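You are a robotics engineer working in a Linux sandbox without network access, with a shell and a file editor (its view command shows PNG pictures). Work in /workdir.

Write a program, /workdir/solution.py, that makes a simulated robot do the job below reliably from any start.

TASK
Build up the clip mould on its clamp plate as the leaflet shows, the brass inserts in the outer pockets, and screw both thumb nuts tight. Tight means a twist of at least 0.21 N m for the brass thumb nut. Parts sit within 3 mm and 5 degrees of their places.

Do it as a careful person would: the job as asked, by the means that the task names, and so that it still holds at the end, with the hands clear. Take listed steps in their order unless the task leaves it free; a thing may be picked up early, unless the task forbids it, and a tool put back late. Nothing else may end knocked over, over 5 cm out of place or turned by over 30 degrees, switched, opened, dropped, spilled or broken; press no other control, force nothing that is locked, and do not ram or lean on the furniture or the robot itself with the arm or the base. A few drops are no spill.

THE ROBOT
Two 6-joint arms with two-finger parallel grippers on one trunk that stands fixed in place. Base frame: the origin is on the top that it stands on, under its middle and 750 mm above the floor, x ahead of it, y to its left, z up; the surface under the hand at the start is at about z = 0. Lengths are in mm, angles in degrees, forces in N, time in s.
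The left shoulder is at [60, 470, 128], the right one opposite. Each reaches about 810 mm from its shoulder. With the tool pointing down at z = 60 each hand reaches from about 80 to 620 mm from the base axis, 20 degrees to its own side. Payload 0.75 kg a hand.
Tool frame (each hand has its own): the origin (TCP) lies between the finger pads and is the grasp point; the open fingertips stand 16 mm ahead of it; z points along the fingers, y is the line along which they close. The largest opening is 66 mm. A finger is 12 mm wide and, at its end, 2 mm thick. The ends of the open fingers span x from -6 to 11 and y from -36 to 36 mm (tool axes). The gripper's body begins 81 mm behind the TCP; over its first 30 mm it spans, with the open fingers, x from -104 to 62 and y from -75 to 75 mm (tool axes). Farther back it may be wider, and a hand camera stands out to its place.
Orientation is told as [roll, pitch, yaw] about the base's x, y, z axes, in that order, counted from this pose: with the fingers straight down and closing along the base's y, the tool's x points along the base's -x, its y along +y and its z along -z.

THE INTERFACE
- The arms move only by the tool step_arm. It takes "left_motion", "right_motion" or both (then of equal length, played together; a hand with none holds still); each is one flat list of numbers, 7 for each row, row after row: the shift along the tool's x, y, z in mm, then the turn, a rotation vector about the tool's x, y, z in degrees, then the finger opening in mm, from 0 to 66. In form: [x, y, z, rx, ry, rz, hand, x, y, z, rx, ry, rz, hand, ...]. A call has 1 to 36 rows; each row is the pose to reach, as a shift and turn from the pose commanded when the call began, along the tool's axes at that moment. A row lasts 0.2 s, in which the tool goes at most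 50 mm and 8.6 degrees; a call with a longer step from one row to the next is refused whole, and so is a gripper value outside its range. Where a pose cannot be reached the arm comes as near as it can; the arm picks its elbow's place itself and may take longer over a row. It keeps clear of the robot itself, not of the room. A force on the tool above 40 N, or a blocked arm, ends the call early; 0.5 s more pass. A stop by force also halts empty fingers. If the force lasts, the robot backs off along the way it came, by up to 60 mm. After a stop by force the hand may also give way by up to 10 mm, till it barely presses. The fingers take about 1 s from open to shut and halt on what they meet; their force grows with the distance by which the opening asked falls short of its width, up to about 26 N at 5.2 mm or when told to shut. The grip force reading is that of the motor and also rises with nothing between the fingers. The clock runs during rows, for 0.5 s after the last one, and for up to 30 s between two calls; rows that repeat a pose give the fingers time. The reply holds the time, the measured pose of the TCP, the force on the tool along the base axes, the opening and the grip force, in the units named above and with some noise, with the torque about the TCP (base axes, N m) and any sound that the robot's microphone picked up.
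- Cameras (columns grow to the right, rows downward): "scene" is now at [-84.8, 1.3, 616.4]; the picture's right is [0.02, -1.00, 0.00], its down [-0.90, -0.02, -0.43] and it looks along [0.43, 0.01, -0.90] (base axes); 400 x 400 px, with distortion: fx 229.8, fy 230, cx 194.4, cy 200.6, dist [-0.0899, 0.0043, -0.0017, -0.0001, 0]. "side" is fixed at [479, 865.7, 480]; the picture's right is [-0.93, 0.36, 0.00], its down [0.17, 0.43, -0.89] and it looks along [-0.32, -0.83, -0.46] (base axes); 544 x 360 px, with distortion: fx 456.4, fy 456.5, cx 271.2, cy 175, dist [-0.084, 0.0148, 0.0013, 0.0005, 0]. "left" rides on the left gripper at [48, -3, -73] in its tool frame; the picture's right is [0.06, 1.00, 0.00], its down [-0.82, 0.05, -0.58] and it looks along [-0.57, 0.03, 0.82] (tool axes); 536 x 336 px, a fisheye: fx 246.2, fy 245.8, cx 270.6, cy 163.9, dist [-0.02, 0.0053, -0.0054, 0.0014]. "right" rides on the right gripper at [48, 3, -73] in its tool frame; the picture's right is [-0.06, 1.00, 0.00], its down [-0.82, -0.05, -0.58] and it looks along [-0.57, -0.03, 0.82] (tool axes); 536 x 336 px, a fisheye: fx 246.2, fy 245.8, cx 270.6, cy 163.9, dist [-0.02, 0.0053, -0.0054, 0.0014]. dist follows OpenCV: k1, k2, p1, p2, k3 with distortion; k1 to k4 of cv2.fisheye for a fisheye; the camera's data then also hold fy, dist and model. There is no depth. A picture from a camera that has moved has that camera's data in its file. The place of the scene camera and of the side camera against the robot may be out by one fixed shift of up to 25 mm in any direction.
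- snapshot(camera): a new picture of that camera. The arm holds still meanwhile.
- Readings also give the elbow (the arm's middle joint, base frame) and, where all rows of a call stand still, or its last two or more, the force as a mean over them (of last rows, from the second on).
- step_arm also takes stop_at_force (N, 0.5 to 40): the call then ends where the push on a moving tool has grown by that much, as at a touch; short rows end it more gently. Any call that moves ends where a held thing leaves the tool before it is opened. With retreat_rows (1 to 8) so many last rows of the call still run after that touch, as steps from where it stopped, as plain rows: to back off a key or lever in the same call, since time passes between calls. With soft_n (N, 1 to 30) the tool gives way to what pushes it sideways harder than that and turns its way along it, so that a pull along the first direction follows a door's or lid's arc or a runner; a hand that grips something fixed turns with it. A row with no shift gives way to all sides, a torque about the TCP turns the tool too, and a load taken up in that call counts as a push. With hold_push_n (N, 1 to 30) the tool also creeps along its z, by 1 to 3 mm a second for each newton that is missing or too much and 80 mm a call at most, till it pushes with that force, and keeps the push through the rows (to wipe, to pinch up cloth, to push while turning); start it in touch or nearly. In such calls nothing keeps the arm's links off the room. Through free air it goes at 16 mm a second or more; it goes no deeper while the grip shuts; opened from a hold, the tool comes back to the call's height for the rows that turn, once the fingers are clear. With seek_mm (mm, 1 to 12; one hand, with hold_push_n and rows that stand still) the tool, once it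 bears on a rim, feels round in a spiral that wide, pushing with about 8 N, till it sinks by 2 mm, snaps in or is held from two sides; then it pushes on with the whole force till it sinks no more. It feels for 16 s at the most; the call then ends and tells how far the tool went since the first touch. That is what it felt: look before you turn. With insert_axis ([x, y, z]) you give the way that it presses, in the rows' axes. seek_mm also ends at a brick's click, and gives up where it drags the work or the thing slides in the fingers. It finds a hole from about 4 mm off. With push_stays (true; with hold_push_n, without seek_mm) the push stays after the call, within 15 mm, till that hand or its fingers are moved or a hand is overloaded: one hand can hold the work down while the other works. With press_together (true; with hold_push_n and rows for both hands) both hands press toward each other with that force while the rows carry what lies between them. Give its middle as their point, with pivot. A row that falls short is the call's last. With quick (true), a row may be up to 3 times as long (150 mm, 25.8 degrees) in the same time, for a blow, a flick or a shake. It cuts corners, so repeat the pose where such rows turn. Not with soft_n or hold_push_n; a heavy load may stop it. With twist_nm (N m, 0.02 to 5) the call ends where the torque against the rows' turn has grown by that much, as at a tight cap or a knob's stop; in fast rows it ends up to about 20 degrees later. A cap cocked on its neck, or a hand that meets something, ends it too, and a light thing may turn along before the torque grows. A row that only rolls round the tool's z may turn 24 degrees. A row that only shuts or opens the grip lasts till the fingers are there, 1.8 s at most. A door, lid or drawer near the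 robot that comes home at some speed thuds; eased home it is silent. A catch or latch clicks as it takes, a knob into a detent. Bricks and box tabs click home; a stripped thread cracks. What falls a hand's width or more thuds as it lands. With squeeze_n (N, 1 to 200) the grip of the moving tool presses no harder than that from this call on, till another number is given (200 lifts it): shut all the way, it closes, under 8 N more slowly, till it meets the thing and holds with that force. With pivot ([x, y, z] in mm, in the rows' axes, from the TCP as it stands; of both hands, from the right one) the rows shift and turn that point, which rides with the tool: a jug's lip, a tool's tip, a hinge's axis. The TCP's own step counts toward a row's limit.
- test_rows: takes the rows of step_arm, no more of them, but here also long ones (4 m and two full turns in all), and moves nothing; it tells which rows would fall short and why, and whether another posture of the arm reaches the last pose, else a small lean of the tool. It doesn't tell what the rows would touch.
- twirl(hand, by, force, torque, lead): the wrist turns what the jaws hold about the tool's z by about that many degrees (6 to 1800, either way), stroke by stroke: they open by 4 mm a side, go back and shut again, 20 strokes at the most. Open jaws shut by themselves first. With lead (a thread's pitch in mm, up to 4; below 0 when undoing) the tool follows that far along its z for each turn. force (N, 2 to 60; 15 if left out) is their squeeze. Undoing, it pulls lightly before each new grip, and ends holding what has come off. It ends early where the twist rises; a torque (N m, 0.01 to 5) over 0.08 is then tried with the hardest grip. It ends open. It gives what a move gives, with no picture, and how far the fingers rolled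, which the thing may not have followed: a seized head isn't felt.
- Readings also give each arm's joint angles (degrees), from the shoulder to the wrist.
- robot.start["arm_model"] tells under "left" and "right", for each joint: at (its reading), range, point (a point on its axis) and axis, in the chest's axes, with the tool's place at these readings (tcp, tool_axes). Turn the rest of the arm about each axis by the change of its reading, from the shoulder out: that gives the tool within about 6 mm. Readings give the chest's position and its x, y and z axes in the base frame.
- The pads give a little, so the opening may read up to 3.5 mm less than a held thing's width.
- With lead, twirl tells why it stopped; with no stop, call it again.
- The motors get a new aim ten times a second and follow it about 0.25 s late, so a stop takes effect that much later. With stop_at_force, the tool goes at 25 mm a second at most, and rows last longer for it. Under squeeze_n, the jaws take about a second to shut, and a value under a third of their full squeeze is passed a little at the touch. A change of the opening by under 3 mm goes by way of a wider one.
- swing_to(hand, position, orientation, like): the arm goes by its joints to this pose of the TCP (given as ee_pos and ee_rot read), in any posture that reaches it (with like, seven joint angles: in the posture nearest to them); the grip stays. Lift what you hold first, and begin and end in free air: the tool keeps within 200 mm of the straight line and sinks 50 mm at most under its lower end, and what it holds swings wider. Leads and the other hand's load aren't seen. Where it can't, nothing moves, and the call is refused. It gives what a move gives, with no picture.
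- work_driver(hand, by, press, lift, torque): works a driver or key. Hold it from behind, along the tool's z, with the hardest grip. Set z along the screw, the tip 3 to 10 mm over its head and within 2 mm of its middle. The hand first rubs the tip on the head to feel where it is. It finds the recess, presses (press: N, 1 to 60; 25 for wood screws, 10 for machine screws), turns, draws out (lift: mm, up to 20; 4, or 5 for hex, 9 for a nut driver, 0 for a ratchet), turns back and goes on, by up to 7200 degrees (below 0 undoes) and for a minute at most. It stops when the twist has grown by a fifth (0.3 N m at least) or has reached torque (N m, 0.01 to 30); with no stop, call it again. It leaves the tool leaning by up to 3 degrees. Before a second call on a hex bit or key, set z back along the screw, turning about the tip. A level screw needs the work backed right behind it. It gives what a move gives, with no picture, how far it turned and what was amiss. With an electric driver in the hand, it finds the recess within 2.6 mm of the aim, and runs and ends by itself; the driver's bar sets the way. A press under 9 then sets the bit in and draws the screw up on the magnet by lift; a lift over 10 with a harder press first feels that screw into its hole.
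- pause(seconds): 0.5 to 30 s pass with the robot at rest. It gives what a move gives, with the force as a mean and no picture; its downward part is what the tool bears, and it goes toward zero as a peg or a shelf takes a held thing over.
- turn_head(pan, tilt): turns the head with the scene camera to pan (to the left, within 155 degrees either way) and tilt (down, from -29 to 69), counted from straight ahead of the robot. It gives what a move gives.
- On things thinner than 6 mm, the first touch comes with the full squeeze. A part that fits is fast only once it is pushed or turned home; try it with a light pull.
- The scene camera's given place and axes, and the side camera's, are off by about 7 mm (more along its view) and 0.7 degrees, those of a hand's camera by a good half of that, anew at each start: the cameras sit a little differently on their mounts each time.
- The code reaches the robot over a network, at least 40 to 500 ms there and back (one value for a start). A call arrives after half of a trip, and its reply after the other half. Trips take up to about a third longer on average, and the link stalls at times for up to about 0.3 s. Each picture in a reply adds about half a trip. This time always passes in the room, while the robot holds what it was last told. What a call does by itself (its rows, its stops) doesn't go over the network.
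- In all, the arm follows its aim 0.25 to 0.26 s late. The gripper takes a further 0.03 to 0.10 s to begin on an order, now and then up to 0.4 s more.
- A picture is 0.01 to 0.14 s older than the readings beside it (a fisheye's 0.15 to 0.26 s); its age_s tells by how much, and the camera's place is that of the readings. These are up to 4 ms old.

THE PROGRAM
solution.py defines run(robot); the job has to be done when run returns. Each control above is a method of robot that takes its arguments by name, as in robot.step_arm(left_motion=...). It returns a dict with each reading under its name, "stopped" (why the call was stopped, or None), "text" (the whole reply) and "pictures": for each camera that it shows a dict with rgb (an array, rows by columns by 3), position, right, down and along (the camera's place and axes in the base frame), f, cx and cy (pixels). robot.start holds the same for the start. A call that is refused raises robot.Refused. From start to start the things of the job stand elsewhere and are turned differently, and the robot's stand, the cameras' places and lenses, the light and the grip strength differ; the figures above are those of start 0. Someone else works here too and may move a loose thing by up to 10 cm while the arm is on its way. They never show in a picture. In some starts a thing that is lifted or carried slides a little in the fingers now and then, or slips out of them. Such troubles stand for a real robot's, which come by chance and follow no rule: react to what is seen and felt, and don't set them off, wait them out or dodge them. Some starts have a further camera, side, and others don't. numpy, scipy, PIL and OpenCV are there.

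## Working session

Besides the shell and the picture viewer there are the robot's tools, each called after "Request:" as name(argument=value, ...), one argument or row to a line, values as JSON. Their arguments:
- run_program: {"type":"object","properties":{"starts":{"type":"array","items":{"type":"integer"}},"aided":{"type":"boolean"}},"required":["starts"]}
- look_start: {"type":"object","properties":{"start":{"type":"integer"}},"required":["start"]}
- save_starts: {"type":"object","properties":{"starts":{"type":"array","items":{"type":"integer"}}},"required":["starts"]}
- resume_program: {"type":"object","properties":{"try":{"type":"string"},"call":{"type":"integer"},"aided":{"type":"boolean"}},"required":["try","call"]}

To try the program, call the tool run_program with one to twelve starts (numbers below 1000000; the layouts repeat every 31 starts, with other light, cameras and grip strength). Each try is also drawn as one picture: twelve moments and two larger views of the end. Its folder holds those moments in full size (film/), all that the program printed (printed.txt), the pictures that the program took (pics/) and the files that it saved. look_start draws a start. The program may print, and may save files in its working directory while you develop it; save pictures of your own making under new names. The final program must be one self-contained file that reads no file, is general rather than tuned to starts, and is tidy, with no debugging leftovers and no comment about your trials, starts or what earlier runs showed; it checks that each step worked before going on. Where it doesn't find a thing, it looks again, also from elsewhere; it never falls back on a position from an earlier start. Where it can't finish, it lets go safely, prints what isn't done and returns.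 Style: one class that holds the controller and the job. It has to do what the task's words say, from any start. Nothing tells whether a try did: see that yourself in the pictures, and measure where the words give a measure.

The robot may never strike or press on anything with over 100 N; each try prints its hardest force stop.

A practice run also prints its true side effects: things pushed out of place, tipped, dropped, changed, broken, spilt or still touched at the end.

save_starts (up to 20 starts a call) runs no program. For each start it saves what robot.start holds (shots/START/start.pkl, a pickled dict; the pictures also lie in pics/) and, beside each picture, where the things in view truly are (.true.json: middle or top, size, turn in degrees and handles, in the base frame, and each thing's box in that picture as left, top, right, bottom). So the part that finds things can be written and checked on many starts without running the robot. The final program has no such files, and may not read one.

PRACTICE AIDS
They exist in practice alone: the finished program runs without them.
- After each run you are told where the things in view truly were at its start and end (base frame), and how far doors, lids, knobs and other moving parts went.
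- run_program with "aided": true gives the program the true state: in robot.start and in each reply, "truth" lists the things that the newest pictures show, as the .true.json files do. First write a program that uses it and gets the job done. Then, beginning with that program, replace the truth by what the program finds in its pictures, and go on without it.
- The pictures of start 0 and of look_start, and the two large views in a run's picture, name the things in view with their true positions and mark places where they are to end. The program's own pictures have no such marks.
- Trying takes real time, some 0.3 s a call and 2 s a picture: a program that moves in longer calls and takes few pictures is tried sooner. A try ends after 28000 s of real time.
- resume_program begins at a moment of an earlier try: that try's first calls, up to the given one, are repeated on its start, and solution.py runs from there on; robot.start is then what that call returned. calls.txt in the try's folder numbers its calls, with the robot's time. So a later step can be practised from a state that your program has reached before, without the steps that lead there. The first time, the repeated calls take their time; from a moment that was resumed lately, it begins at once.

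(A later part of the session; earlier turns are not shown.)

```bash
cd /workdir && cat src/g_find.py && sed -n 1,260p src/z_job.py
```

```text
# ---------------------------------------------------------------- finding things on the table

TABLE = np.array([(-60, -700), (720, 720)], float)      # the part of the table that is searched
DOUBTFUL = 2000.0       # stands for the distance of a thing that seemed to lie on its side in a slanting view


def likeness(chan, colour):
    light = np.maximum(chan[..., 0], 20)
    red, yellow, darkest, lightest = colour
    off = ((chan[..., 1] / light - red) ** 2 + (chan[..., 2] / light - yellow) ** 2
           ) / (0.09 + 0.1 * np.hypot(red, yellow)) ** 2
    off += (np.maximum(np.maximum(darkest - light, light - lightest), 0) / 10) ** 2
    return np.exp(-off / 2).astype(np.float32)


def colour_at(view, points, colour):
    """How like a colour a view is at points in the base frame, and which of them it shows."""
    pixels = project(view, moved(inverse(view.T), points))
    return likeness(lookup(view.chan, pixels[None])[0], colour), in_sight(view, pixels)


def ground_plan(view):
    """The view redrawn on the table's level, with the directions of its edges as doubled angles."""
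    eye = view.T[:3, 3]
    cell, reach = max(1.05 * eye[2] / view.f[0], 1.0), 1.43 * eye[2]
    low, high = np.maximum(eye[:2] - reach, TABLE[0]), np.minimum(eye[:2] + reach, TABLE[1])
    xy = np.stack(np.meshgrid(*(np.arange(a, b, cell) for a, b in zip(low, high))), -1)
    pixels = project(view, moved(inverse(view.T), np.dstack([xy, 0 * xy[..., 0]])))
    seen = in_sight(view, pixels) & (np.linalg.norm(xy - eye[:2], axis=2) < reach)
    x, y, width, height = cv2.boundingRect(seen.astype(np.uint8))
    if min(width, height) < 10:
        return None
    xy, pixels, seen = (a[y:y + height, x:x + width] for a in (xy, pixels, seen))
    chan = lookup(view.chan, pixels)
    smooth = cv2.GaussianBlur(chan, (0, 0), 0.8)
    dx, dy = (cv2.Sobel(smooth, cv2.CV_32F, *d, scale=1 / 8) for d in ((1, 0), (0, 1)))
    size = np.sqrt((dx ** 2 + dy ** 2).sum(2)) + 1e-3
    edges = np.dstack([(dx ** 2 - dy ** 2).sum(2), (2 * dx * dy).sum(2)]) * (seen / size / (size + 5))[..., None]
    return Record(xy=xy, cell=cell, chan=chan, seen=seen, edges=edges.astype(np.float32))


def pattern(shape):
    """The edges of a shape's main level as seen from straight above: places, directions, weights, level."""
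    if not hasattr(shape, "pattern"):
        sky = Record(f=np.full(2, 2000.0), c=np.full(2, 300.0), k=np.zeros(5), fisheye=False, clear=np.ones((600, 600)))
        seen = outline(sky, shape, inverse(pose((0, 0, 2000), (180, 0, 0))))
        z = seen.points[:, 2]
        level = z[((np.abs(z[:, None] - z) < 3) @ seen.weight).argmax()]
        keep = np.abs(z - level) < 4
        shape.pattern = (seen.points[keep, :2], np.arctan2(-seen.normal[keep, 1], seen.normal[keep, 0]),
                         seen.weight[keep] / seen.weight[keep].sum(), level)
    return shape.pattern


def guesses(view, plan, stance, most=4, least=0.58):
    """The places on the table where the edges and the colours suit a stance best."""
    points, angles, weights, level = pattern(stance.shape)
    eye = view.T[:3, 3]
    swell = eye[2] / (eye[2] - level)
    points = points * swell / plan.cell
    radius, narrow = int(np.linalg.norm(points, axis=1).max()) + 3, int(0.7 * stance.size[:2].min() / plan.cell)
    colour = likeness(plan.chan, stance.colour) * plan.seen
    x, y, width, height = cv2.boundingRect((cv2.blur(colour, (narrow, narrow)) > 0.25).astype(np.uint8))
    if not width:
        return []
    image = cv2.copyMakeBorder(np.dstack([plan.edges, colour]), *[radius] * 4, cv2.BORDER_CONSTANT)
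    image = image[y:y + height + 2 * radius, x:x + width + 2 * radius]
    yaws = np.linspace(0, stance.period, int(stance.period * radius / 170) + 1, endpoint=False)
    score, best, found = np.zeros((height, width), np.float32), np.zeros((height, width)), []
    for yaw in np.radians(yaws):
        at = np.round(points @ [[np.cos(yaw), np.sin(yaw)], [-np.sin(yaw), np.cos(yaw)]]).astype(np.int32) + radius
        edges, face = np.zeros((2 * radius + 1,) * 2 + (2,), np.float32), np.zeros((2 * radius + 1,) * 2, np.float32)
        np.add.at(edges, (at[:, 1], at[:, 0]), np.c_[np.cos(2 * (angles + yaw)), np.sin(2 * (angles + yaw))] * weights[:, None])
        cv2.fillConvexPoly(face, cv2.convexHull(at), 1)
        match = cv2.matchTemplate(image, np.dstack([edges, face * (0.4 / face.sum())]), cv2.TM_CCORR)
        best[match > score] = np.degrees(yaw)
        score = np.maximum(score, match)
    while len(found) < most and score.max() > least:
        row, col = np.unravel_index(score.argmax(), score.shape)
        middle = eye[:2] + (plan.xy[y + row, x + col] - eye[:2]) / swell
        found.append(upright(*middle, 0, best[row, col]))
        cv2.circle(score, (int(col), int(row)), narrow, 0, -1)
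    return found


def rim(stance, grow, z):
    """Points round a stance's footprint, so far outside it."""
    a = np.linspace(0, 2 * np.pi, 32, endpoint=False)
    way = np.c_[np.cos(a), np.sin(a)]
    if stance.period:
        way /= np.abs(way).max(1, keepdims=True)
    return np.c_[way * (stance.size[:2] / 2 + grow), np.full(32, z)]


def verify(view, stance, place, others=(), spread=1.0):
    """Fits a stance near a place, and weighs its edges, its colour and the ground round it."""
    prior = inverse(view.T) @ place
    doubt = np.diag(np.square([4, 4, 2.5 * spread, spread, spread, 6 if stance.period else 0.01]))
    found = fit(view, stance.shape, prior, prior, doubt, others, (3, 2))
    T, level = view.T @ found.T, pattern(stance.shape)[3]
    face, shown = colour_at(view, moved(T, rim(stance, -0.13 * stance.size[:2].min(), level)), stance.colour)
    ground, open_ = colour_at(view, moved(T, rim(stance, 5 + 0.1 * level, level)), stance.ground)
    distance = np.linalg.norm(found.T[:3, 3])
    return Record(kind=stance.kind, stance=stance, T=upright(*T[:2, 3], 0, yaw_of(T)), share=found.share,
                  merit=found.count * (2 - 1 / max(found.share, 0.01)) * (0.65 if stance.quarters else 1),
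                  shown=shown.mean(), misses=[],
                  distance=DOUBTFUL if stance.quarters and view.T[2, 3] < 0.9 * distance else distance,
                  face=face[shown].sum() / max(shown.sum(), 1), ground=ground[open_].sum() / max(open_.sum(), 1))


def middle_of(thing):
    shape = thing.stance.shape
    return moved(thing.T @ shape.rest, (0, 0, 5) if thing.kind is EJECTOR else (shape.low + shape.high) / 2)


def clash(a, b, eye):
    """Whether two things take the same place in a view, so that only one of them can be real."""
    if any(one.kind is STAND and other.stance.ground is WOOD for one, other in ((a, b), (b, a))):
        return False
    return any(behind(one.stance.shape, one.T, middle_of(other), eye)
               or gap(one.stance.shape, one.T, moved(other.T, rim(other.stance, 0, middle_of(one)[2]))) < -4
               for one, other in ((a, b), (b, a)))


def detect(view, stances, fixed):
    """The things in these stances that a view shows on the table; fixed are the (shape, pose) known to be there."""
    plan, eye = ground_plan(view), view.T[:3, 3]
    if plan is None:
        return []
    candidates = [verify(view, stance, place) for stance in stances for place in guesses(view, plan, stance)
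                  if not any(behind(shape, T, moved(place, (0, 0, 6)), eye) for shape, T in fixed)]
    things = []
    for thing in sorted(candidates, key=lambda thing: -thing.merit):
        if (thing.share > 0.8 and min(thing.face, thing.ground) > 0.35 and thing.shown > 0.85
                and not any(clash(thing, other, eye) for other in things)):
            things.append(thing)
    return things


def find_leaflets(view):
    """The leaflets in a view of the head's camera, as (shape, pose); their size tells the camera's true height."""
    plan, eye, found = ground_plan(view), view.T[:3, 3], []
    for part, period, levels in ((LEAFLET, 180, (-28, -9, 9, 28)), (FAR_LEAFLET, 360, (0,))):
        stance = stance_of(part, part.stances[0].rest, part.size, period)
        places = [upright(*(T[:3, 3] + (eye - T[:3, 3]) * z / eye[2]), wrap(yaw_of(T), period))
                  for T in guesses(view, plan, stance, 6, 0.8) for z in levels]
        fits = [locate(view, stance.shape, inverse(view.T) @ T, (5, 12, 5, 0.1, 0.1, 1.9))
                for T in places if abs(yaw_of(T)) < 45]
        for result in sorted(fits, key=lambda result: -result.count):
            T = view.T @ result.T
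            T[2, 3] = 0
            edge = moved(T @ stance.rest, stance.shape.edges[:, :3])
            if result.share > 0.7 and all(gap(shape, other, edge) > 20 for shape, other in found):
                found.append((stance.shape, T))
    return found


# ---------------------------------------------------------------- the controller and the job

TRAVEL_Z = 170.0
RELAY = 5.0          # the cost of setting a part down on the way, in the measure of MouldBuilder.effort
RIGHTING = 25.0      # the cost of each quarter turn that a fallen part still needs after that
TIGHT = 0.37         # N m as read at the wrist, of which some 0.05 are the wrist's own friction
SURVEY = ((300, 170, 90), (300, 460, 90), (130, 220, 0), (400, 300, 0), (300, 20, 90), (300, 320, 90), (270, 220, 0))
SECOND_SURVEY = ((200, 60, 0), (380, 60, 0), (380, 200, 0), (400, 360, 0), (340, 540, 0), (240, 580, 90),
                 (240, 300, 0), (60, 260, -90), (100, 120, 0))

# A joint stops short of its aim by a sag and half a dead band, both of which grow with the load on the
# shoulder. These are learnt along with the error in the pose that the robot holds as its command.
COMMAND, SAGS, PLAYS, BY_LOAD = slice(0, 6), slice(6, 12), slice(12, 18), slice(18, 20)
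FRICTION = np.array([0] * 6 + [0, 0.1, -0.13, 0.05, -0.11, 0] + [0.14, 0.37, 0.41, 0.08, 0.24, 0.18] + [-2.05, 1.0])
FRICTION_SPREAD = np.array([2, 2, 3, 0.4, 0.4, 0.2] + [0.02, 0.3, 0.2, 0.08, 0.1, 0.02]
                           + [0.05, 0.2, 0.12, 0.04, 0.08, 0.06] + [0.5, 0.3])


class MouldBuilder:
    def __init__(self, robot):
        self.robot = robot
        start = robot.start
        self.state = np.zeros(60)
        self.doubt = np.diag(np.r_[ARM_SPREAD, ARM_SPREAD, np.ones(6)] ** 2)
        self.arms = [Record(name=name, side=side, chain=arm_chain(start["arm_model"][name], start["chest position"]),
                            errors=slice(first, first + 27), jaws=66.0, held=None, parked=False, looked_from=np.eye(4),
                            way=np.zeros(6), friction=FRICTION.copy(), friction_doubt=np.diag(FRICTION_SPREAD ** 2))
                     for name, side, first in (("left", 1, 0), ("right", -1, 27))]
        self.read(start)
        for arm in self.arms:
            arm.aim = solve(lambda q: forward(arm.chain, q), pose(arm.T_read[:3, 3] + (0, 0, 7)) @ DOWN, arm.q)[0]
            view = make_view(start["pictures"][arm.name])
            found = locate(view, finger_model(arm.opening), inverse(view.T) @ arm.T_read, (4, 4, 4, 0.25, 0.25, 0.25))
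            arm.mount = inverse(found.T)
        feet = [arm.chain.points[0, :2] for arm in self.arms]
        self.body, self.keep_out = model(body_items(feet, 30, 72)), model(body_items(feet, 33, 105))
        self.built = clamp_plate_items()
        self.mould = model(self.built)
        self.open_seats = {part.name: list(part.seats) for part in ORDER}
        self.loose_nuts = {x: z for x, _, z in NUT.seats}
        self.leaflets, self.things, self.last_seen, self.gone_missing = [], [], {}, set()

    # ------------------------------------------------------------ where things are

    def read(self, reply):
        self.reply = reply
        for arm in self.arms:
            roll, pitch, yaw = reply[arm.name + "_ee_rot"]
            G = upright(*reply[arm.name + "_ee_pos"], yaw) @ pose(turn=(0, pitch, 0)) @ pose(turn=(roll, 0, 0)) @ DOWN
            arm.T_read = G
            arm.opening = reply[arm.name + "_opening"]
            q = np.array(reply[arm.name + "_joint angles"], float)[JOINTS]
            T, J = forward(arm.chain, q)
            weight = 1 / np.array([0.1, 0.1, 0.1, 0.06, 0.06, 0.06])
            miss, J = np.r_[G[:3, 3] - T[:3, 3], twist(G @ inverse(T))[3:]] * weight, J * weight[:, None]
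            arm.q = q + np.linalg.solve(J.T @ J + np.eye(6) / 0.04 ** 2, J.T @ miss)

    def kinematics(self, arm):
        return lambda q: true_tool(arm.chain, self.state[arm.errors], q)

    def tool(self, arm):
        return self.kinematics(arm)(arm.q)[0]

    def mount(self, arm, state=None):
        return arm.mount @ pose(*(self.state if state is None else state)[arm.errors][MOUNT].reshape(2, 3))

    def camera(self, arm, state=None):
        state = self.state if state is None else state
        return true_tool(arm.chain, state[arm.errors], arm.q)[0] @ self.mount(arm, state)

    def place(self, slot, state=None):
        x, y, yaw = (self.state if state is None else state)[slot]
        return upright(x, y, 0, yaw)

    def assume(self, slot, place, spread):
        """Starts the estimate of the mould or of a part anew."""
        self.state[slot] = place[0, 3], place[1, 3], yaw_of(place)
        self.doubt[slot, :] = self.doubt[:, slot] = 0
        self.doubt[slot, slot] = np.diag(np.square(spread))

    def look(self, arm):
        view = make_view(self.robot.snapshot(camera=arm.name)["pictures"][arm.name])
        way = twist(inverse(arm.looked_from) @ arm.T_read)
        keep = np.exp(-(np.linalg.norm(way[:3]) + np.linalg.norm(way[3:]) + 5) / 150)
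        rest = np.arange(60)[arm.errors][REST]
        self.state[rest] *= keep
        self.doubt[rest, :] *= keep
        self.doubt[:, rest] *= keep
        self.doubt[rest, rest] += (1 - keep ** 2) * ARM_SPREAD[REST] ** 2
        arm.looked_from = arm.T_read
        view.T = self.camera(arm)
        mask_fingers(view, arm.mount, arm.opening)
        return view

    def sight(self, arm, view, shape, slot, others=(), least=0.55):
        """Finds the mould or a resting part in a view, and learns from it about that and about the arm.

        Gives the share of its outline that was found, or 0 where that is too little to go by.
        """
        prior = inverse(self.camera(arm)) @ self.place(slot)
        H = np.zeros((6, 60))
        for i in np.r_[arm.errors, slot]:
            state = self.state + 0.01 * (np.arange(60) == i)
            H[:, i] = twist(inverse(self.camera(arm, state) @ prior) @ self.place(slot, state)) / 0.01
        S = H @ self.doubt @ H.T + np.diag([0.15, 0.15, 0.3, 0.15, 0.15, 0.05]) ** 2
        others = [(other, inverse(view.T) @ T) for other, T in others]
        found = locate(view, shape, prior, S, others + ([(arm.held.kind.shape, arm.held.T)] if arm.held else []))
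        if found.share < least or found.count < 15:
            return 0.0
        gain = self.doubt @ H.T @ np.linalg.inv(S)
        change = gain @ twist(inverse(prior) @ found.T)
        self.state += change
        self.doubt -= gain @ (S - found.cov) @ gain.T
        self.doubt += np.diag(0.03 * change) ** 2
        view.T = self.camera(arm)
        return found.share

    def sight_mould(self, arm, view, others=()):
        self.doubt[MOULD, MOULD] += np.diag([0.1, 0.1, 0.04]) ** 2
        return self.sight(arm, view, self.mould, MOULD, others, 0.63)

    def sight_held(self, arm, view, enough=1.0):
        """Finds the held part, which may have slid or tipped between the pads; its pose is kept in the camera's frame.

        With enough of its outline where it was before, it is not looked for anywhere else.
        """
        held, others = arm.held, [(self.mould, inverse(view.T) @ self.place(MOULD))]
        pads = inverse(arm.mount) @ pose((PAD_X, 0, TIP_Z - 4))

        def attempt(T, spread, handicap=0.0):
            at = inverse(T) @ pads
            J = np.array([twist(at @ pose(step[:3], step[3:]) @ inverse(at)) for step in np.eye(6) * 0.01]).T / 0.01
            result = locate(view, held.kind.shape, T, J @ np.diag(np.square(spread)) @ J.T, others)
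            gripped = gap(held.kind.shape, result.T, [pads[:3, 3]]) < 4
            result.merit = result.count * (2 - 1 / max(result.share, 0.01) - 0.8 * result.rms - handicap) - 999 * (not gripped)
            return result

        tight, loose = (1, 0.7, 1, 0.5, 0.6, 0.6), (3.5, 0.8, 3.5, 1, 1.7, 1)
        fits = [attempt(held.T, tight)]
        if fits[0].share < enough:
            fits.append(attempt(held.T, loose, 0.1))
        if max(result.share for result in fits) < min(held.share - 0.12, enough):
            fits += [attempt(pads @ pose(turn=(0, tilt, 0)) @ inverse(pads) @ held.first, loose, 0.15 + 0.01 * abs(tilt))
                     for tilt in range(-24, 25, 4)]
        found = max(fits, key=lambda result: result.merit)
        say('in hand', twist(inverse(pads) @ found.T @ inverse(held.T) @ pads).round(1), f'{found.share:.2f} {found.rms:.2f} n {found.count:.0f}', len(fits))
        if found.share >= min(0.5, enough) and found.merit > -900:
            held.T, held.share, held.seen = found.T, max(found.share, held.share - 0.03), True

    def take_in(self, view, known=None):
        """Enters what a view shows in the map of the table; known is a thing that has just been placed better."""
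        for i, (shape, T) in enumerate(self.leaflets):
            found = locate(view, shape, inverse(view.T) @ T, (14, 14, 2, 0.5, 0.5, 1.5))
            if found.share > 0.88 and found.count > 50:
                T = view.T @ found.T
                self.leaflets[i] = shape, upright(*T[:2, 3], 0, yaw_of(T))
        stances = STAND.stances + [stance for part in ORDER if self.open_seats[part.name]
                                   for stance in part.stances + part.tumbles * (part.name in self.gone_missing)]
        fixed = self.leaflets + [(self.mould, self.place(MOULD)), (self.body, pose())]
        for new in detect(view, stances, fixed):
            rivals = [old for old in self.things
                      if clash(new, old, view.T[:3, 3]) or old.kind is new.kind and apart(old.T, new.T) < 26]
            if all(old is not known and new.distance < max(old.distance + 30, 300)
                   and (old.kind is not STAND or new.kind is STAND) for old in rivals):
                self.things = [old for old in self.things if not any(old is rival for rival in rivals)] + [new]

    def loose(self, part):
        return [thing for thing in self.things if thing.kind is part]

    def forget(self, thing):
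        self.things = [other for other in self.things if other is not thing]
        self.last_seen[thing.kind.name] = thing.T[:2, 3]

    def room(self, points, skip=None):
        """The gap between some points and all that stands on the table."""
        solids = [(thing.stance.shape, thing.T) for thing in self.things
                  if thing is not skip and np.linalg.norm(thing.T[:2, 3] - points[0, :2]) < 260]
        return min(self.room_aloft(points), *(gap(*s, points) for s in solids + [(self.mould, self.place(MOULD))]))

    def room_aloft(self, points):
        return min([gap(self.keep_out, pose(), points)] + [gap(*leaflet, points) - 4 for leaflet in self.leaflets])

    # ------------------------------------------------------------ moving

    def send(self, arm, aims, **options):
        """Commands a run of joint aims, in as many rows and calls as the limits ask for; slower with a load."""
        rows, last = [], arm.aim
        stride = 46 / (1 + 3 * (arm.held.kind.weight if arm.held else 0))
        for aim in aims:
            step = twist(inverse(forward(arm.chain, last)[0]) @ forward(arm.chain, aim)[0])
            count = int(max(np.linalg.norm(step[:3]) / stride, np.linalg.norm(step[3:]) / 8.2)) + 1
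            rows += [last + (aim - last) * i / count for i in range(1, count + 1)]
            last = aim
        while rows:
            back = inverse(forward(arm.chain, arm.aim)[0])
            motion = []
            while rows and len(motion) < 36 and (not motion or np.linalg.norm(motion[-1][3:6]) < 165):
                arm.aim = rows.pop(0)
                motion.append([*twist(back @ forward(arm.chain, arm.aim)[0]), arm.jaws])
            self.play_rows(arm, motion, **options)

    def play_rows(self, arm, motion, **options):
        self.read(self.robot.step_arm(**{arm.name + "_motion": np.ravel(motion).tolist()}, **options))
        reason = self.reply.get("stopped") or next((key for key in self.reply if "out of reach" in key), None)
        if reason:
            self.lose_command(arm)
            raise RuntimeError(reason)

    def roll(self, arm, by, pace=20.0):
        """Rolls the wrist alone, clockwise as seen from above, and gives the torque that it then bears."""
        count = int(abs(by) / pace) + 1
        arm.aim = arm.aim + (np.arange(6) == 5) * by * -arm.side
        self.play_rows(arm, [(0, 0, 0, 0, 0, by * min(i / count, 1), arm.jaws) for i in range(1, count + 3)])
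        return self.reply[arm.name + "_ft_torque"][2]

    def lose_command(self, arm):
        """After a call that went its own way, guesses the robot's command from where the arm is."""
        arm.aim, arm.way = arm.q + self.band(arm, arm.q)[0], np.zeros(6)
        arm.friction_doubt[COMMAND, COMMAND] += np.diag([8, 8, 12, 1.2, 1.2, 0.6]) ** 2

    def load(self, arm, q):
        upper, fore = np.sin(np.radians([q[1] + 11, q[1] + q[2] + 11]))
        return (0.55 * upper + 0.45 * fore) * (1 + (arm.held.kind.weight if arm.held else 0))

    def band(self, arm, q):
        """The middle and the half width of each joint's dead band, in the posture q."""
        sag, play = np.outer(arm.friction[BY_LOAD] * self.load(arm, q), np.arange(6) == 1)
        return arm.friction[SAGS] + sag, np.maximum(arm.friction[PLAYS] + play, 0.03)

    def lead(self, arm, path):
        """The aims for a joint path: each joint is led by its dead band on the side to which it goes."""
        last, aims = arm.q.copy(), []
        for q in path:
            going = np.abs(q - last) > 0.04
            arm.way = np.where(going, np.sign(q - last), arm.way)
            last = np.where(going, q, last)
            sag, play = self.band(arm, q)
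            aims.append(q + sag + arm.way * play)
        return aims

    def follow(self, arm, path, hold=2, free=True, **options):
        before, aims = arm.q.copy(), self.lead(arm, path)
        self.send(arm, aims + aims[-1:] * hold, **options)
        if free:
            self.learn_friction(arm, before)

    def learn_friction(self, arm, before):
        """Learns from where the joints that moved have come to rest."""
        went = np.abs(arm.q - before) > 0.4
        if not went.any():
            return
        T, J = forward(arm.chain, arm.q)
        per_move, lever = np.linalg.inv(J), np.eye(6)
        lever[:3, 3:] = np.radians(np.cross(np.eye(3), T[:3, 3] - (300, 0, 100))).T
        by_load = np.outer(np.arange(6) == 1, (1, arm.way[1])) * self.load(arm, arm.q)
        H = np.c_[-per_move @ lever, np.eye(6), np.diag(arm.way), by_load][went]
        sag, play = self.band(arm, arm.q)
```

```bash
cd /workdir && sed -n 261,620p src/z_job.py
```

```text
        miss = (arm.aim - arm.q - sag - arm.way * play)[went]
        P = arm.friction_doubt + np.diag(FRICTION_SPREAD ** 2) * 0.002
        S = H @ P @ H.T + (0.6 * per_move[:, :3] @ per_move[:, :3].T + 0.02 * np.eye(6))[np.ix_(went, went)]
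        S *= max(1, miss @ np.linalg.solve(S, miss) / 20)
        gain = P @ H.T @ np.linalg.inv(S)
        arm.friction, arm.friction_doubt = arm.friction + gain @ miss, P - gain @ H @ P
        arm.aim = arm.aim + per_move @ lever @ arm.friction[COMMAND]
        arm.friction[COMMAND] = 0

    def joints_for(self, arm, goal, margin=4):
        """The joint angles that reach goal with the elbow up, or None."""
        offset = goal[:2, 3] - arm.chain.points[0, :2]
        guess = arm.chain.at.copy()
        home = arm.chain.home[:2, 3] - arm.chain.points[0, :2]
        swing = wrap(np.degrees(np.arctan2(offset[1], offset[0]) - np.arctan2(home[1], home[0])))
        guess[0] += swing * arm.chain.axes[0, 2]
        guess[5] = wrap(guess[5] + (yaw_of(goal) - yaw_of(arm.chain.home) - swing) * np.sign(arm.chain.axes[5, 2]))
        q, short = solve(self.kinematics(arm), goal, guess)
        q[5] = wrap(q[5])
        inside = (q > arm.chain.limits[:, 0] + margin) & (q < arm.chain.limits[:, 1] - margin)
        return q if short < 0.1 and inside.all() else None

    def straight(self, arm, goal, pace=25.0, q=None):
        """The joint path of a straight move, from q or from where the arm is."""
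        kinematics, path = self.kinematics(arm), [arm.q if q is None else q]
        here = kinematics(path[0])[0]
        step = twist(inverse(here) @ goal)
        count = int(max(np.linalg.norm(step[:3]) / pace, np.linalg.norm(step[3:]) / 8)) + 1
        for share in np.arange(1, count + 1) / count:
            T = leaned(arm.chain, here @ pose(step[:3] * share, step[3:] * share), LONGEST_REACH)
            path.append(solve(kinematics, T, path[-1])[0])
        return path[1:]

    def move(self, arm, goal, pace=25.0, **options):
        self.follow(arm, self.straight(arm, goal, pace), **options)

    def raised(self, arm, T):
        return leaned(arm.chain, lifted(T, max(TRAVEL_Z - T[2, 3], 0)))

    def swing(self, arm, first, last, radius):
        """The joint path from one raised posture to another, drawn in on the way to a radius about the arm's foot."""
        kinematics, foot, path = self.kinematics(arm), arm.chain.points[0, :2], []

        def drawn_in(q):
            T = kinematics(q)[0]
            out = T[:2, 3] - foot
            return solve(kinematics, pose((*(unit(out) * min(radius - np.linalg.norm(out), 0)), 0)) @ T, q)[0]

        stations = first, drawn_in(first), drawn_in(last), last
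        for a, b in zip(stations, stations[1:]):
            count = int(np.ceil(max(np.abs(b - a) / (4.5, 5, 5, 7, 7, 7)) - 0.01))
            for i in range(1, count + 1):
                q = a + (b - a) * i / count
                path.append(solve(kinematics, self.raised(arm, kinematics(q)[0]), q)[0])
        return path or [last]

    def travel(self, arm, goal):
        """Rises, swings over at a safe height and clear of the leaflets, and comes down on goal."""
        here, goal = self.tool(arm), leaned(arm.chain, goal)
        path = self.straight(arm, self.raised(arm, here), 30) if here[2, 3] < TRAVEL_Z - 10 else []
        first, last = path[-1] if path else arm.q, self.joints_for(arm, self.raised(arm, goal))
        if last is None:
            raise RuntimeError("a place is out of reach")
        points, ways = hand_points(66), []
        if arm.held:
            points = np.vstack([points, moved(self.mount(arm) @ arm.held.T, arm.held.kind.shape.edges[:, :3])])
        for radius in (700, 400, 300):
            way = self.swing(arm, first, last, radius)
            ways.append((min(self.room_aloft(moved(self.kinematics(arm)(q)[0], points)) for q in way), way))
            if ways[-1][0] > 20:
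                break
        room, way = max(ways, key=lambda item: item[0])
        say('travel', arm.name, goal[:3, 3].round(), 'room', [round(r) for r, _ in ways], only=room < 20 or len(ways) > 1)
        if room < -8:
            raise RuntimeError("the way is blocked")
        self.follow(arm, path + way + (self.straight(arm, goal, 30, last) if goal[2, 3] < TRAVEL_Z else []), hold=3)

    def settle(self, arm, goal, point, within, tries=5):
        """Nudges single joints until a point of the tool is at its goal: across, in height and in turn."""
        scale = 1 / np.array([within[0], within[0], within[1], within[2], within[2], within[2]])
        for _ in range(tries):
            T, J = self.kinematics(arm)(arm.q)
            miss = np.r_[moved(goal, point) - moved(T, point), twist(goal @ inverse(T))[3:]] * scale
            if max(np.hypot(*miss[:2]), abs(miss[2]), np.hypot(*miss[3:5]), abs(miss[5])) < 1:
                break
            J[:3] += np.radians(np.cross(J[3:].T, T[:3, :3] @ point)).T
            J = J * scale[:, None]
            jitter = (J ** 2).sum(0) * np.array([0.05, 0.17, 0.14, 0.14, 0.14, 0.14]) ** 2
            best, step = np.inf, None
            for choice in range(1, 64):
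                use = (choice >> np.arange(6)) % 2 > 0
                part = np.linalg.lstsq(J[:, use], miss, rcond=None)[0]
                cost = ((J[:, use] @ part - miss) ** 2).sum() + jitter[use].sum()
                if cost < best:
                    best, step = cost, np.zeros(6)
                    step[use] = part
            self.nudge(arm, step)

    def nudge(self, arm, step):
        """Turns some joints a little, and leaves the aims of the others as they are."""
        way, (sag, play) = np.sign(step), self.band(arm, arm.q)
        aim = arm.q + step + sag + way * play
        further = way * np.maximum(way * aim, way * arm.aim + np.minimum(np.abs(step), 0.12))
        aim = np.where(way == arm.way, further, aim)
        arm.way = np.where(way != 0, way, arm.way)
        self.send(arm, [np.where(way != 0, aim, arm.aim)])

    def set_jaws(self, arm, opening, **options):
        arm.jaws = float(np.clip(opening, 0, 66))
        self.send(arm, [arm.aim] * 2, **options)

    def relax(self, arm):
        """Takes the push out of all joints."""
        self.send(arm, [arm.q + self.band(arm, arm.q)[0]] * 2)

    def use(self, arm):
        """Turns to an arm, and puts the other one out of its way."""
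        if arm is not self.arm:
            self.park(self.arm)
            self.arm = arm

    def park(self, arm):
        self.travel(arm, upright(230, arm.side * 450, 280) @ DOWN)

    def rise(self, arm):
        here = self.tool(arm)
        self.move(arm, lifted(here, np.clip(150 - here[2, 3], 5 if here[2, 3] > 170 else 40, None)), 15, hold=3)

    # ------------------------------------------------------------ getting to know the table

    def find_mould(self):
        """Finds the mould and the leaflets roughly, with the head's camera."""
        for arm in self.arms:
            self.park(arm)
        plate = Record(**{**vars(CLAMP_PLATE.stances[0]), "shape": self.mould})
        for pan, tilt in ((0, 60), (25, 55), (-25, 55)):
            self.robot.turn_head(pan=pan, tilt=tilt)
            view = make_view(self.robot.snapshot(camera="scene")["pictures"]["scene"])
            fits = [verify(view, plate, place) for place in guesses(view, ground_plan(view), plate, least=0.45)]
            best = max((found for found in fits if found.face > 0.4), key=lambda found: found.share, default=None)
            if best and best.share > 0.45:
                self.leaflets = self.leaflets or find_leaflets(view)
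                self.assume(MOULD, best.T, (12, 12, 1.5))
                return
        raise RuntimeError("the clamp plate is not to be seen")

    def viewpoint(self, arm, point, z, turn):
        """A pose of the tool at height z from which its camera sees a point on the table."""
        foot = arm.chain.points[0, :2]
        heading = np.arctan2(*(point - foot)[::-1]) + np.radians(turn)
        at = point - (0.27 * z - 30) * np.array([np.cos(heading), np.sin(heading)])
        radius = np.linalg.norm(at - foot)
        at = foot + unit(at - foot) * np.clip(radius, 190, 550)
        if radius > 550:
            heading = np.arctan2(*(point - at)[::-1]) + np.radians(np.clip(turn, -12, 12))
        return upright(*at, z, np.degrees(heading)) @ DOWN

    def nearest_arm(self, point):
        return min(self.arms, key=lambda arm: np.linalg.norm(point - arm.chain.points[0, :2]))

    def calibrate(self, arm, sightings=3):
        """Learns how an arm's readings err by looking at the mould from several sides."""
        self.use(arm)
        seen = 0
        for z, turn in ((250, 0), (190, 70), (165, -70), (220, 35), (220, -35), (300, 0)):
            self.travel(arm, self.viewpoint(arm, self.state[MOULD][:2], z, turn))
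            seen += self.sight(arm, self.look(arm), self.mould, MOULD) > 0
            if seen == sightings:
                return
        raise RuntimeError("the clamp plate is not to be seen")

    def survey(self, enough, places, z):
        """Looks over the table with both hands until enough has been found."""
        for arm in sorted(self.arms, key=lambda arm: arm is not self.arm):
            for x, y, yaw in places:
                if not enough():
                    self.look_from(arm, upright(x, y * arm.side, z, yaw * arm.side) @ DOWN)

    def look_at(self, point, enough):
        """Looks at a place on the table from several sides, and with either hand, until enough has been found."""
        for arm in sorted(self.arms, key=lambda arm: arm is not self.nearest_arm(point)):
            for z, turn in ((200, 0), (250, 60), (250, -60)):
                if not enough() and np.linalg.norm(point - arm.chain.points[0, :2]) < 680:
                    self.look_from(arm, self.viewpoint(arm, point, z, turn))

    def look_from(self, arm, T):
        if self.joints_for(arm, leaned(arm.chain, T)) is not None and self.room(moved(T, hand_points(66))) > 10:
            self.use(arm)
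            arm.jaws = 66.0
            self.travel(arm, T)
            self.take_in(self.look(arm))

    def all_found(self):
        return self.loose(STAND) and all(len(self.loose(part)) >= len(part.seats) for part in ORDER)

    def seek(self, part):
        """Looks for a part that is not on the map: where it was last, and then all over the table."""
        self.gone_missing.add(part.name)
        if part.name in self.last_seen:
            self.look_at(self.last_seen[part.name], lambda: self.loose(part))
        for places, z in ((SECOND_SURVEY, 210), (SURVEY, 270)):
            self.survey(lambda: self.loose(part), places, z)

    # ------------------------------------------------------------ choosing how to handle a part

    def effort(self, arm, T, opening, skip=None, rise=0.0):
        """How ill a pose of the tool suits an arm, by its reach, its lean and its want of room."""
        reach = reach_of(arm.chain, lifted(T, rise))
        if reach > LONGEST_REACH - 3 or reach_of(arm.chain, T) < SHORTEST_REACH or T[2, 2] > -0.45:
            return np.inf
        hand = hand_points(round(opening))
        points = moved(T, hand)
        room = min(self.room(points, skip), points[hand[:, 2] < -60, 2].min() - 3)
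        snags = gap(self.mould, self.place(MOULD), points[hand[:, 2] < 5]) < 2.5
        q = self.joints_for(arm, T, 10) if room > -3 and not snags else None
        if q is None:
            return np.inf
        roll = abs(q[5]) / 300 + max(abs(q[5]) - 145, 0) / 15
        return max(reach - 555, 0) / 8 + tilt_of(T) / 4 + roll + max(10 - room, 0) ** 2 / 12

    def seating(self, arm, part, grip, seat, skip=None):
        """The least effort with which an arm seats a part in a grip, and the part's turn for it."""
        return min((self.effort(arm, self.place(MOULD) @ upright(*seat, turn) @ grip.T, grip.width + 10, skip,
                                part.catches[0] + 6 - seat[2]), turn) for turn in turns_of(part.stances[0].period))

    def best_seating(self, part, seat, skip=None):
        """The arm and the grip that would suit a seat best."""
        return min((Record(cost=self.seating(arm, part, grip, seat, skip)[0], arm=arm, grip=grip)
                    for arm in self.arms for grip in grips(part.stances[0]) if grip.lean < 20),
                   key=lambda choice: choice.cost)

    def picking(self, arm, thing, grip):
        """The least effort with which an arm takes a thing in a grip, and the thing's turn for it."""
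        options = []
        for turn in turns_of(thing.stance.period):
            place = thing.T @ upright(0, 0, 0, turn) @ thing.stance.rest
            T = leaned(arm.chain, place @ grip.T)
            cost = sum(1 + 5 * (np.linalg.norm(twist(inverse(tried) @ T)[3:]) < 40)
                       for name, tried in thing.misses if name == arm.name)
            if thing.stance.quarters:
                cost += RIGHTING * landing(thing.kind, inverse(place) @ T)[0].quarters
            options.append((cost + self.effort(arm, T, grip.opening, thing) + 25 * abs(T[2, 1]), turn))
        return min(options)

    def plan(self, part, things):
        """The easiest way to bring one of these things to one of the open seats."""
        best = Record(cost=np.inf)
        for seat in self.open_seats[part.name]:
            least = self.best_seating(part, seat, things[0]).cost
            for thing in things:
                for arm in self.arms:
                    for grip in grips(thing.stance) if apart(thing.T, pose(arm.chain.points[0])) < 720 else ():
                        if grip.lean / 4 < best.cost:
                            cost, turn = self.picking(arm, thing, grip)
                            if cost < best.cost:
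                                cost += min(self.seating(arm, part, grip, seat, thing)[0] - least, RELAY)
                            if cost < best.cost:
                                best = Record(cost=cost, arm=arm, thing=thing, grip=grip, turn=turn, seat=seat)
        if best.cost == np.inf:
            for thing in things:
                self.forget(thing)
            raise RuntimeError("no hand can get at it")
        say('plan', part.name, best.arm.name, best.thing.T[:2, 3].round(), f'cost {best.cost:.1f} w {best.grip.width} lean {best.grip.lean} turn {best.turn}', best.seat, 'q', best.thing.stance.quarters)
        return best

    def free_place(self, arm, stance, rest, takers):
        """A place where an arm can leave its part in a stance, for one of some (arm, grip) to take it from."""
        grip, spots, options = rest @ self.carrying(arm, pose()), [], []
        for x in range(120, 460, 20):
            for y in range(-320, 380, 20):
                far = [np.linalg.norm((x, y) - other.chain.points[0, :2]) for other, _ in [(arm, None)] + takers]
                far = max(far[0], min(far[1:], default=0))
                if far < 620:
                    room = self.room(np.array([(x, y, 8.0)]) + rim(RING.stances[0], 0, 0))
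                    cost = max(far - 520, 0) / 10 + (30 - room) / 3 + apart(pose((x, y, 0)), self.tool(arm)) / 500
                    spots.append((cost, x, y))
        tried = []
        for _, x, y in sorted(spots):
            if len(tried) < 8 + 16 * (not options) and all(np.hypot(x - a, y - b) > 30 for a, b in tried):
                tried.append((x, y))
                for yaw in range(0, 360, 30):
                    place = upright(x, y, 0, yaw)
                    room = self.room(moved(place, np.vstack([rim(stance, grow, 8) for grow in (0, -0.3 * stance.size[1])])))
                    cost = self.effort(arm, place @ grip, arm.held.width + 10, rise=20) if room > 10 else np.inf
                    if cost < min(options, default=[np.inf])[0]:
                        cost += min((self.effort(other, upright(x, y, 0, yaw + turn) @ stance.rest @ hold.T, hold.opening)
                                     for other, hold in takers for turn in turns_of(stance.period or 180)), default=0)
                        options += [(cost + (30 - room) / 5, x, y, yaw)] * int(cost < np.inf)
        if not options:
            raise RuntimeError("there is no room to set it down")
        say('relay', np.array(min(options)), stance.quarters)
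        return upright(*min(options)[1:3], 0, min(options)[3])

    # ------------------------------------------------------------ taking a part

    def sight_thing(self, arm, thing, spread=None):
        """Looks at a thing from close by; where it is no longer there, looks what there is instead."""
        view = self.look(arm)
        if spread:
            self.assume(PART, thing.T, (spread, spread, 3 if thing.stance.period else 0.01))
        others = [(self.mould, self.place(MOULD))] if thing.stance.rest[2, 3] < 16 else []
        share = self.sight(arm, view, thing.stance.shape, PART, others)
        check = verify(view, thing.stance, self.place(PART))
        odd = share < 0.85 and apart(thing.T, self.place(PART)) > 4 and check.face < 0.2 and check.shown > 0.3
        if not share or odd:
            self.forget(thing)
            self.take_in(view)
            raise RuntimeError("it is not where it was")
        thing.T, thing.distance = self.place(PART), 200
        return view

    def aiming_at(self, arm, grasp):
        """A pose above a grasp from which the tool points at it, as steeply as the arm's reach allows."""
        tips, axis = moved(grasp, (0, 0, TIP_Z)), unit(np.cross(grasp[:3, 2], (0, 0, -1)))
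        final = self.joints_for(arm, leaned(arm.chain, grasp))
        for share in (1, 0.7, 0.4, 0):
            T = pose(tips, axis * share * tilt_of(grasp)) @ pose(-tips) @ grasp
            T = T @ pose((0, 0, max(135 - T[2, 3], 60) / T[2, 2]))
            q = self.joints_for(arm, self.raised(arm, T))
            if reach_of(arm.chain, T) < LONGEST_REACH and q is not None and (final is None or abs(q[5] - final[5]) < 120):
                break
        return T

    def fetch(self, part):
        """Takes a loose part of a kind."""
        for thing in self.loose(part):
            self.look_at(thing.T[:2, 3], lambda: all(other.distance < DOUBTFUL or apart(other.T, thing.T) > 26
                                                     for other in self.loose(part)))
        if not self.loose(part):
            self.seek(part)
        if not self.loose(part):
            raise LookupError("it is nowhere to be seen")
        plan = self.plan(part, self.loose(part))
        thing = plan.thing

        def grasp():
            return thing.T @ upright(0, 0, 0, plan.turn) @ thing.stance.rest @ plan.grip.T

        for first_look in (True, False):
            arm, turned = plan.arm, grasp()[:3, :3]
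            self.use(arm)
            arm.jaws = plan.grip.opening
            thing.misses.append((arm.name, grasp()))
            self.travel(arm, self.aiming_at(arm, grasp()))
            view = self.sight_thing(arm, thing, 9)
            thing.misses.pop()
            if first_look:
                self.take_in(view, thing)
                plan = self.plan(part, [thing])
            if plan.arm is arm and np.allclose(turned, grasp()[:3, :3], atol=0.3):
                break
        arm.jaws = plan.grip.opening
        thing.misses.append((arm.name, grasp()))
        top = thing.stance.size[2] if part is not EJECTOR else 30
        clear = top + 8 - moved(grasp(), (0, 0, TIP_Z))[2]
        self.move(arm, lifted(grasp(), clear), hold=3)
        self.sight_thing(arm, thing)
        self.settle(arm, leaned(arm.chain, lifted(grasp(), clear), LONGEST_REACH), (0, 0, TIP_Z), (2, 5, 1.5))
        self.move(arm, lifted(grasp(), 0.5), 10)
        self.settle(arm, leaned(arm.chain, grasp(), LONGEST_REACH), (0, 0, TIP_Z), (1.3, 1.2, 1.2))
```

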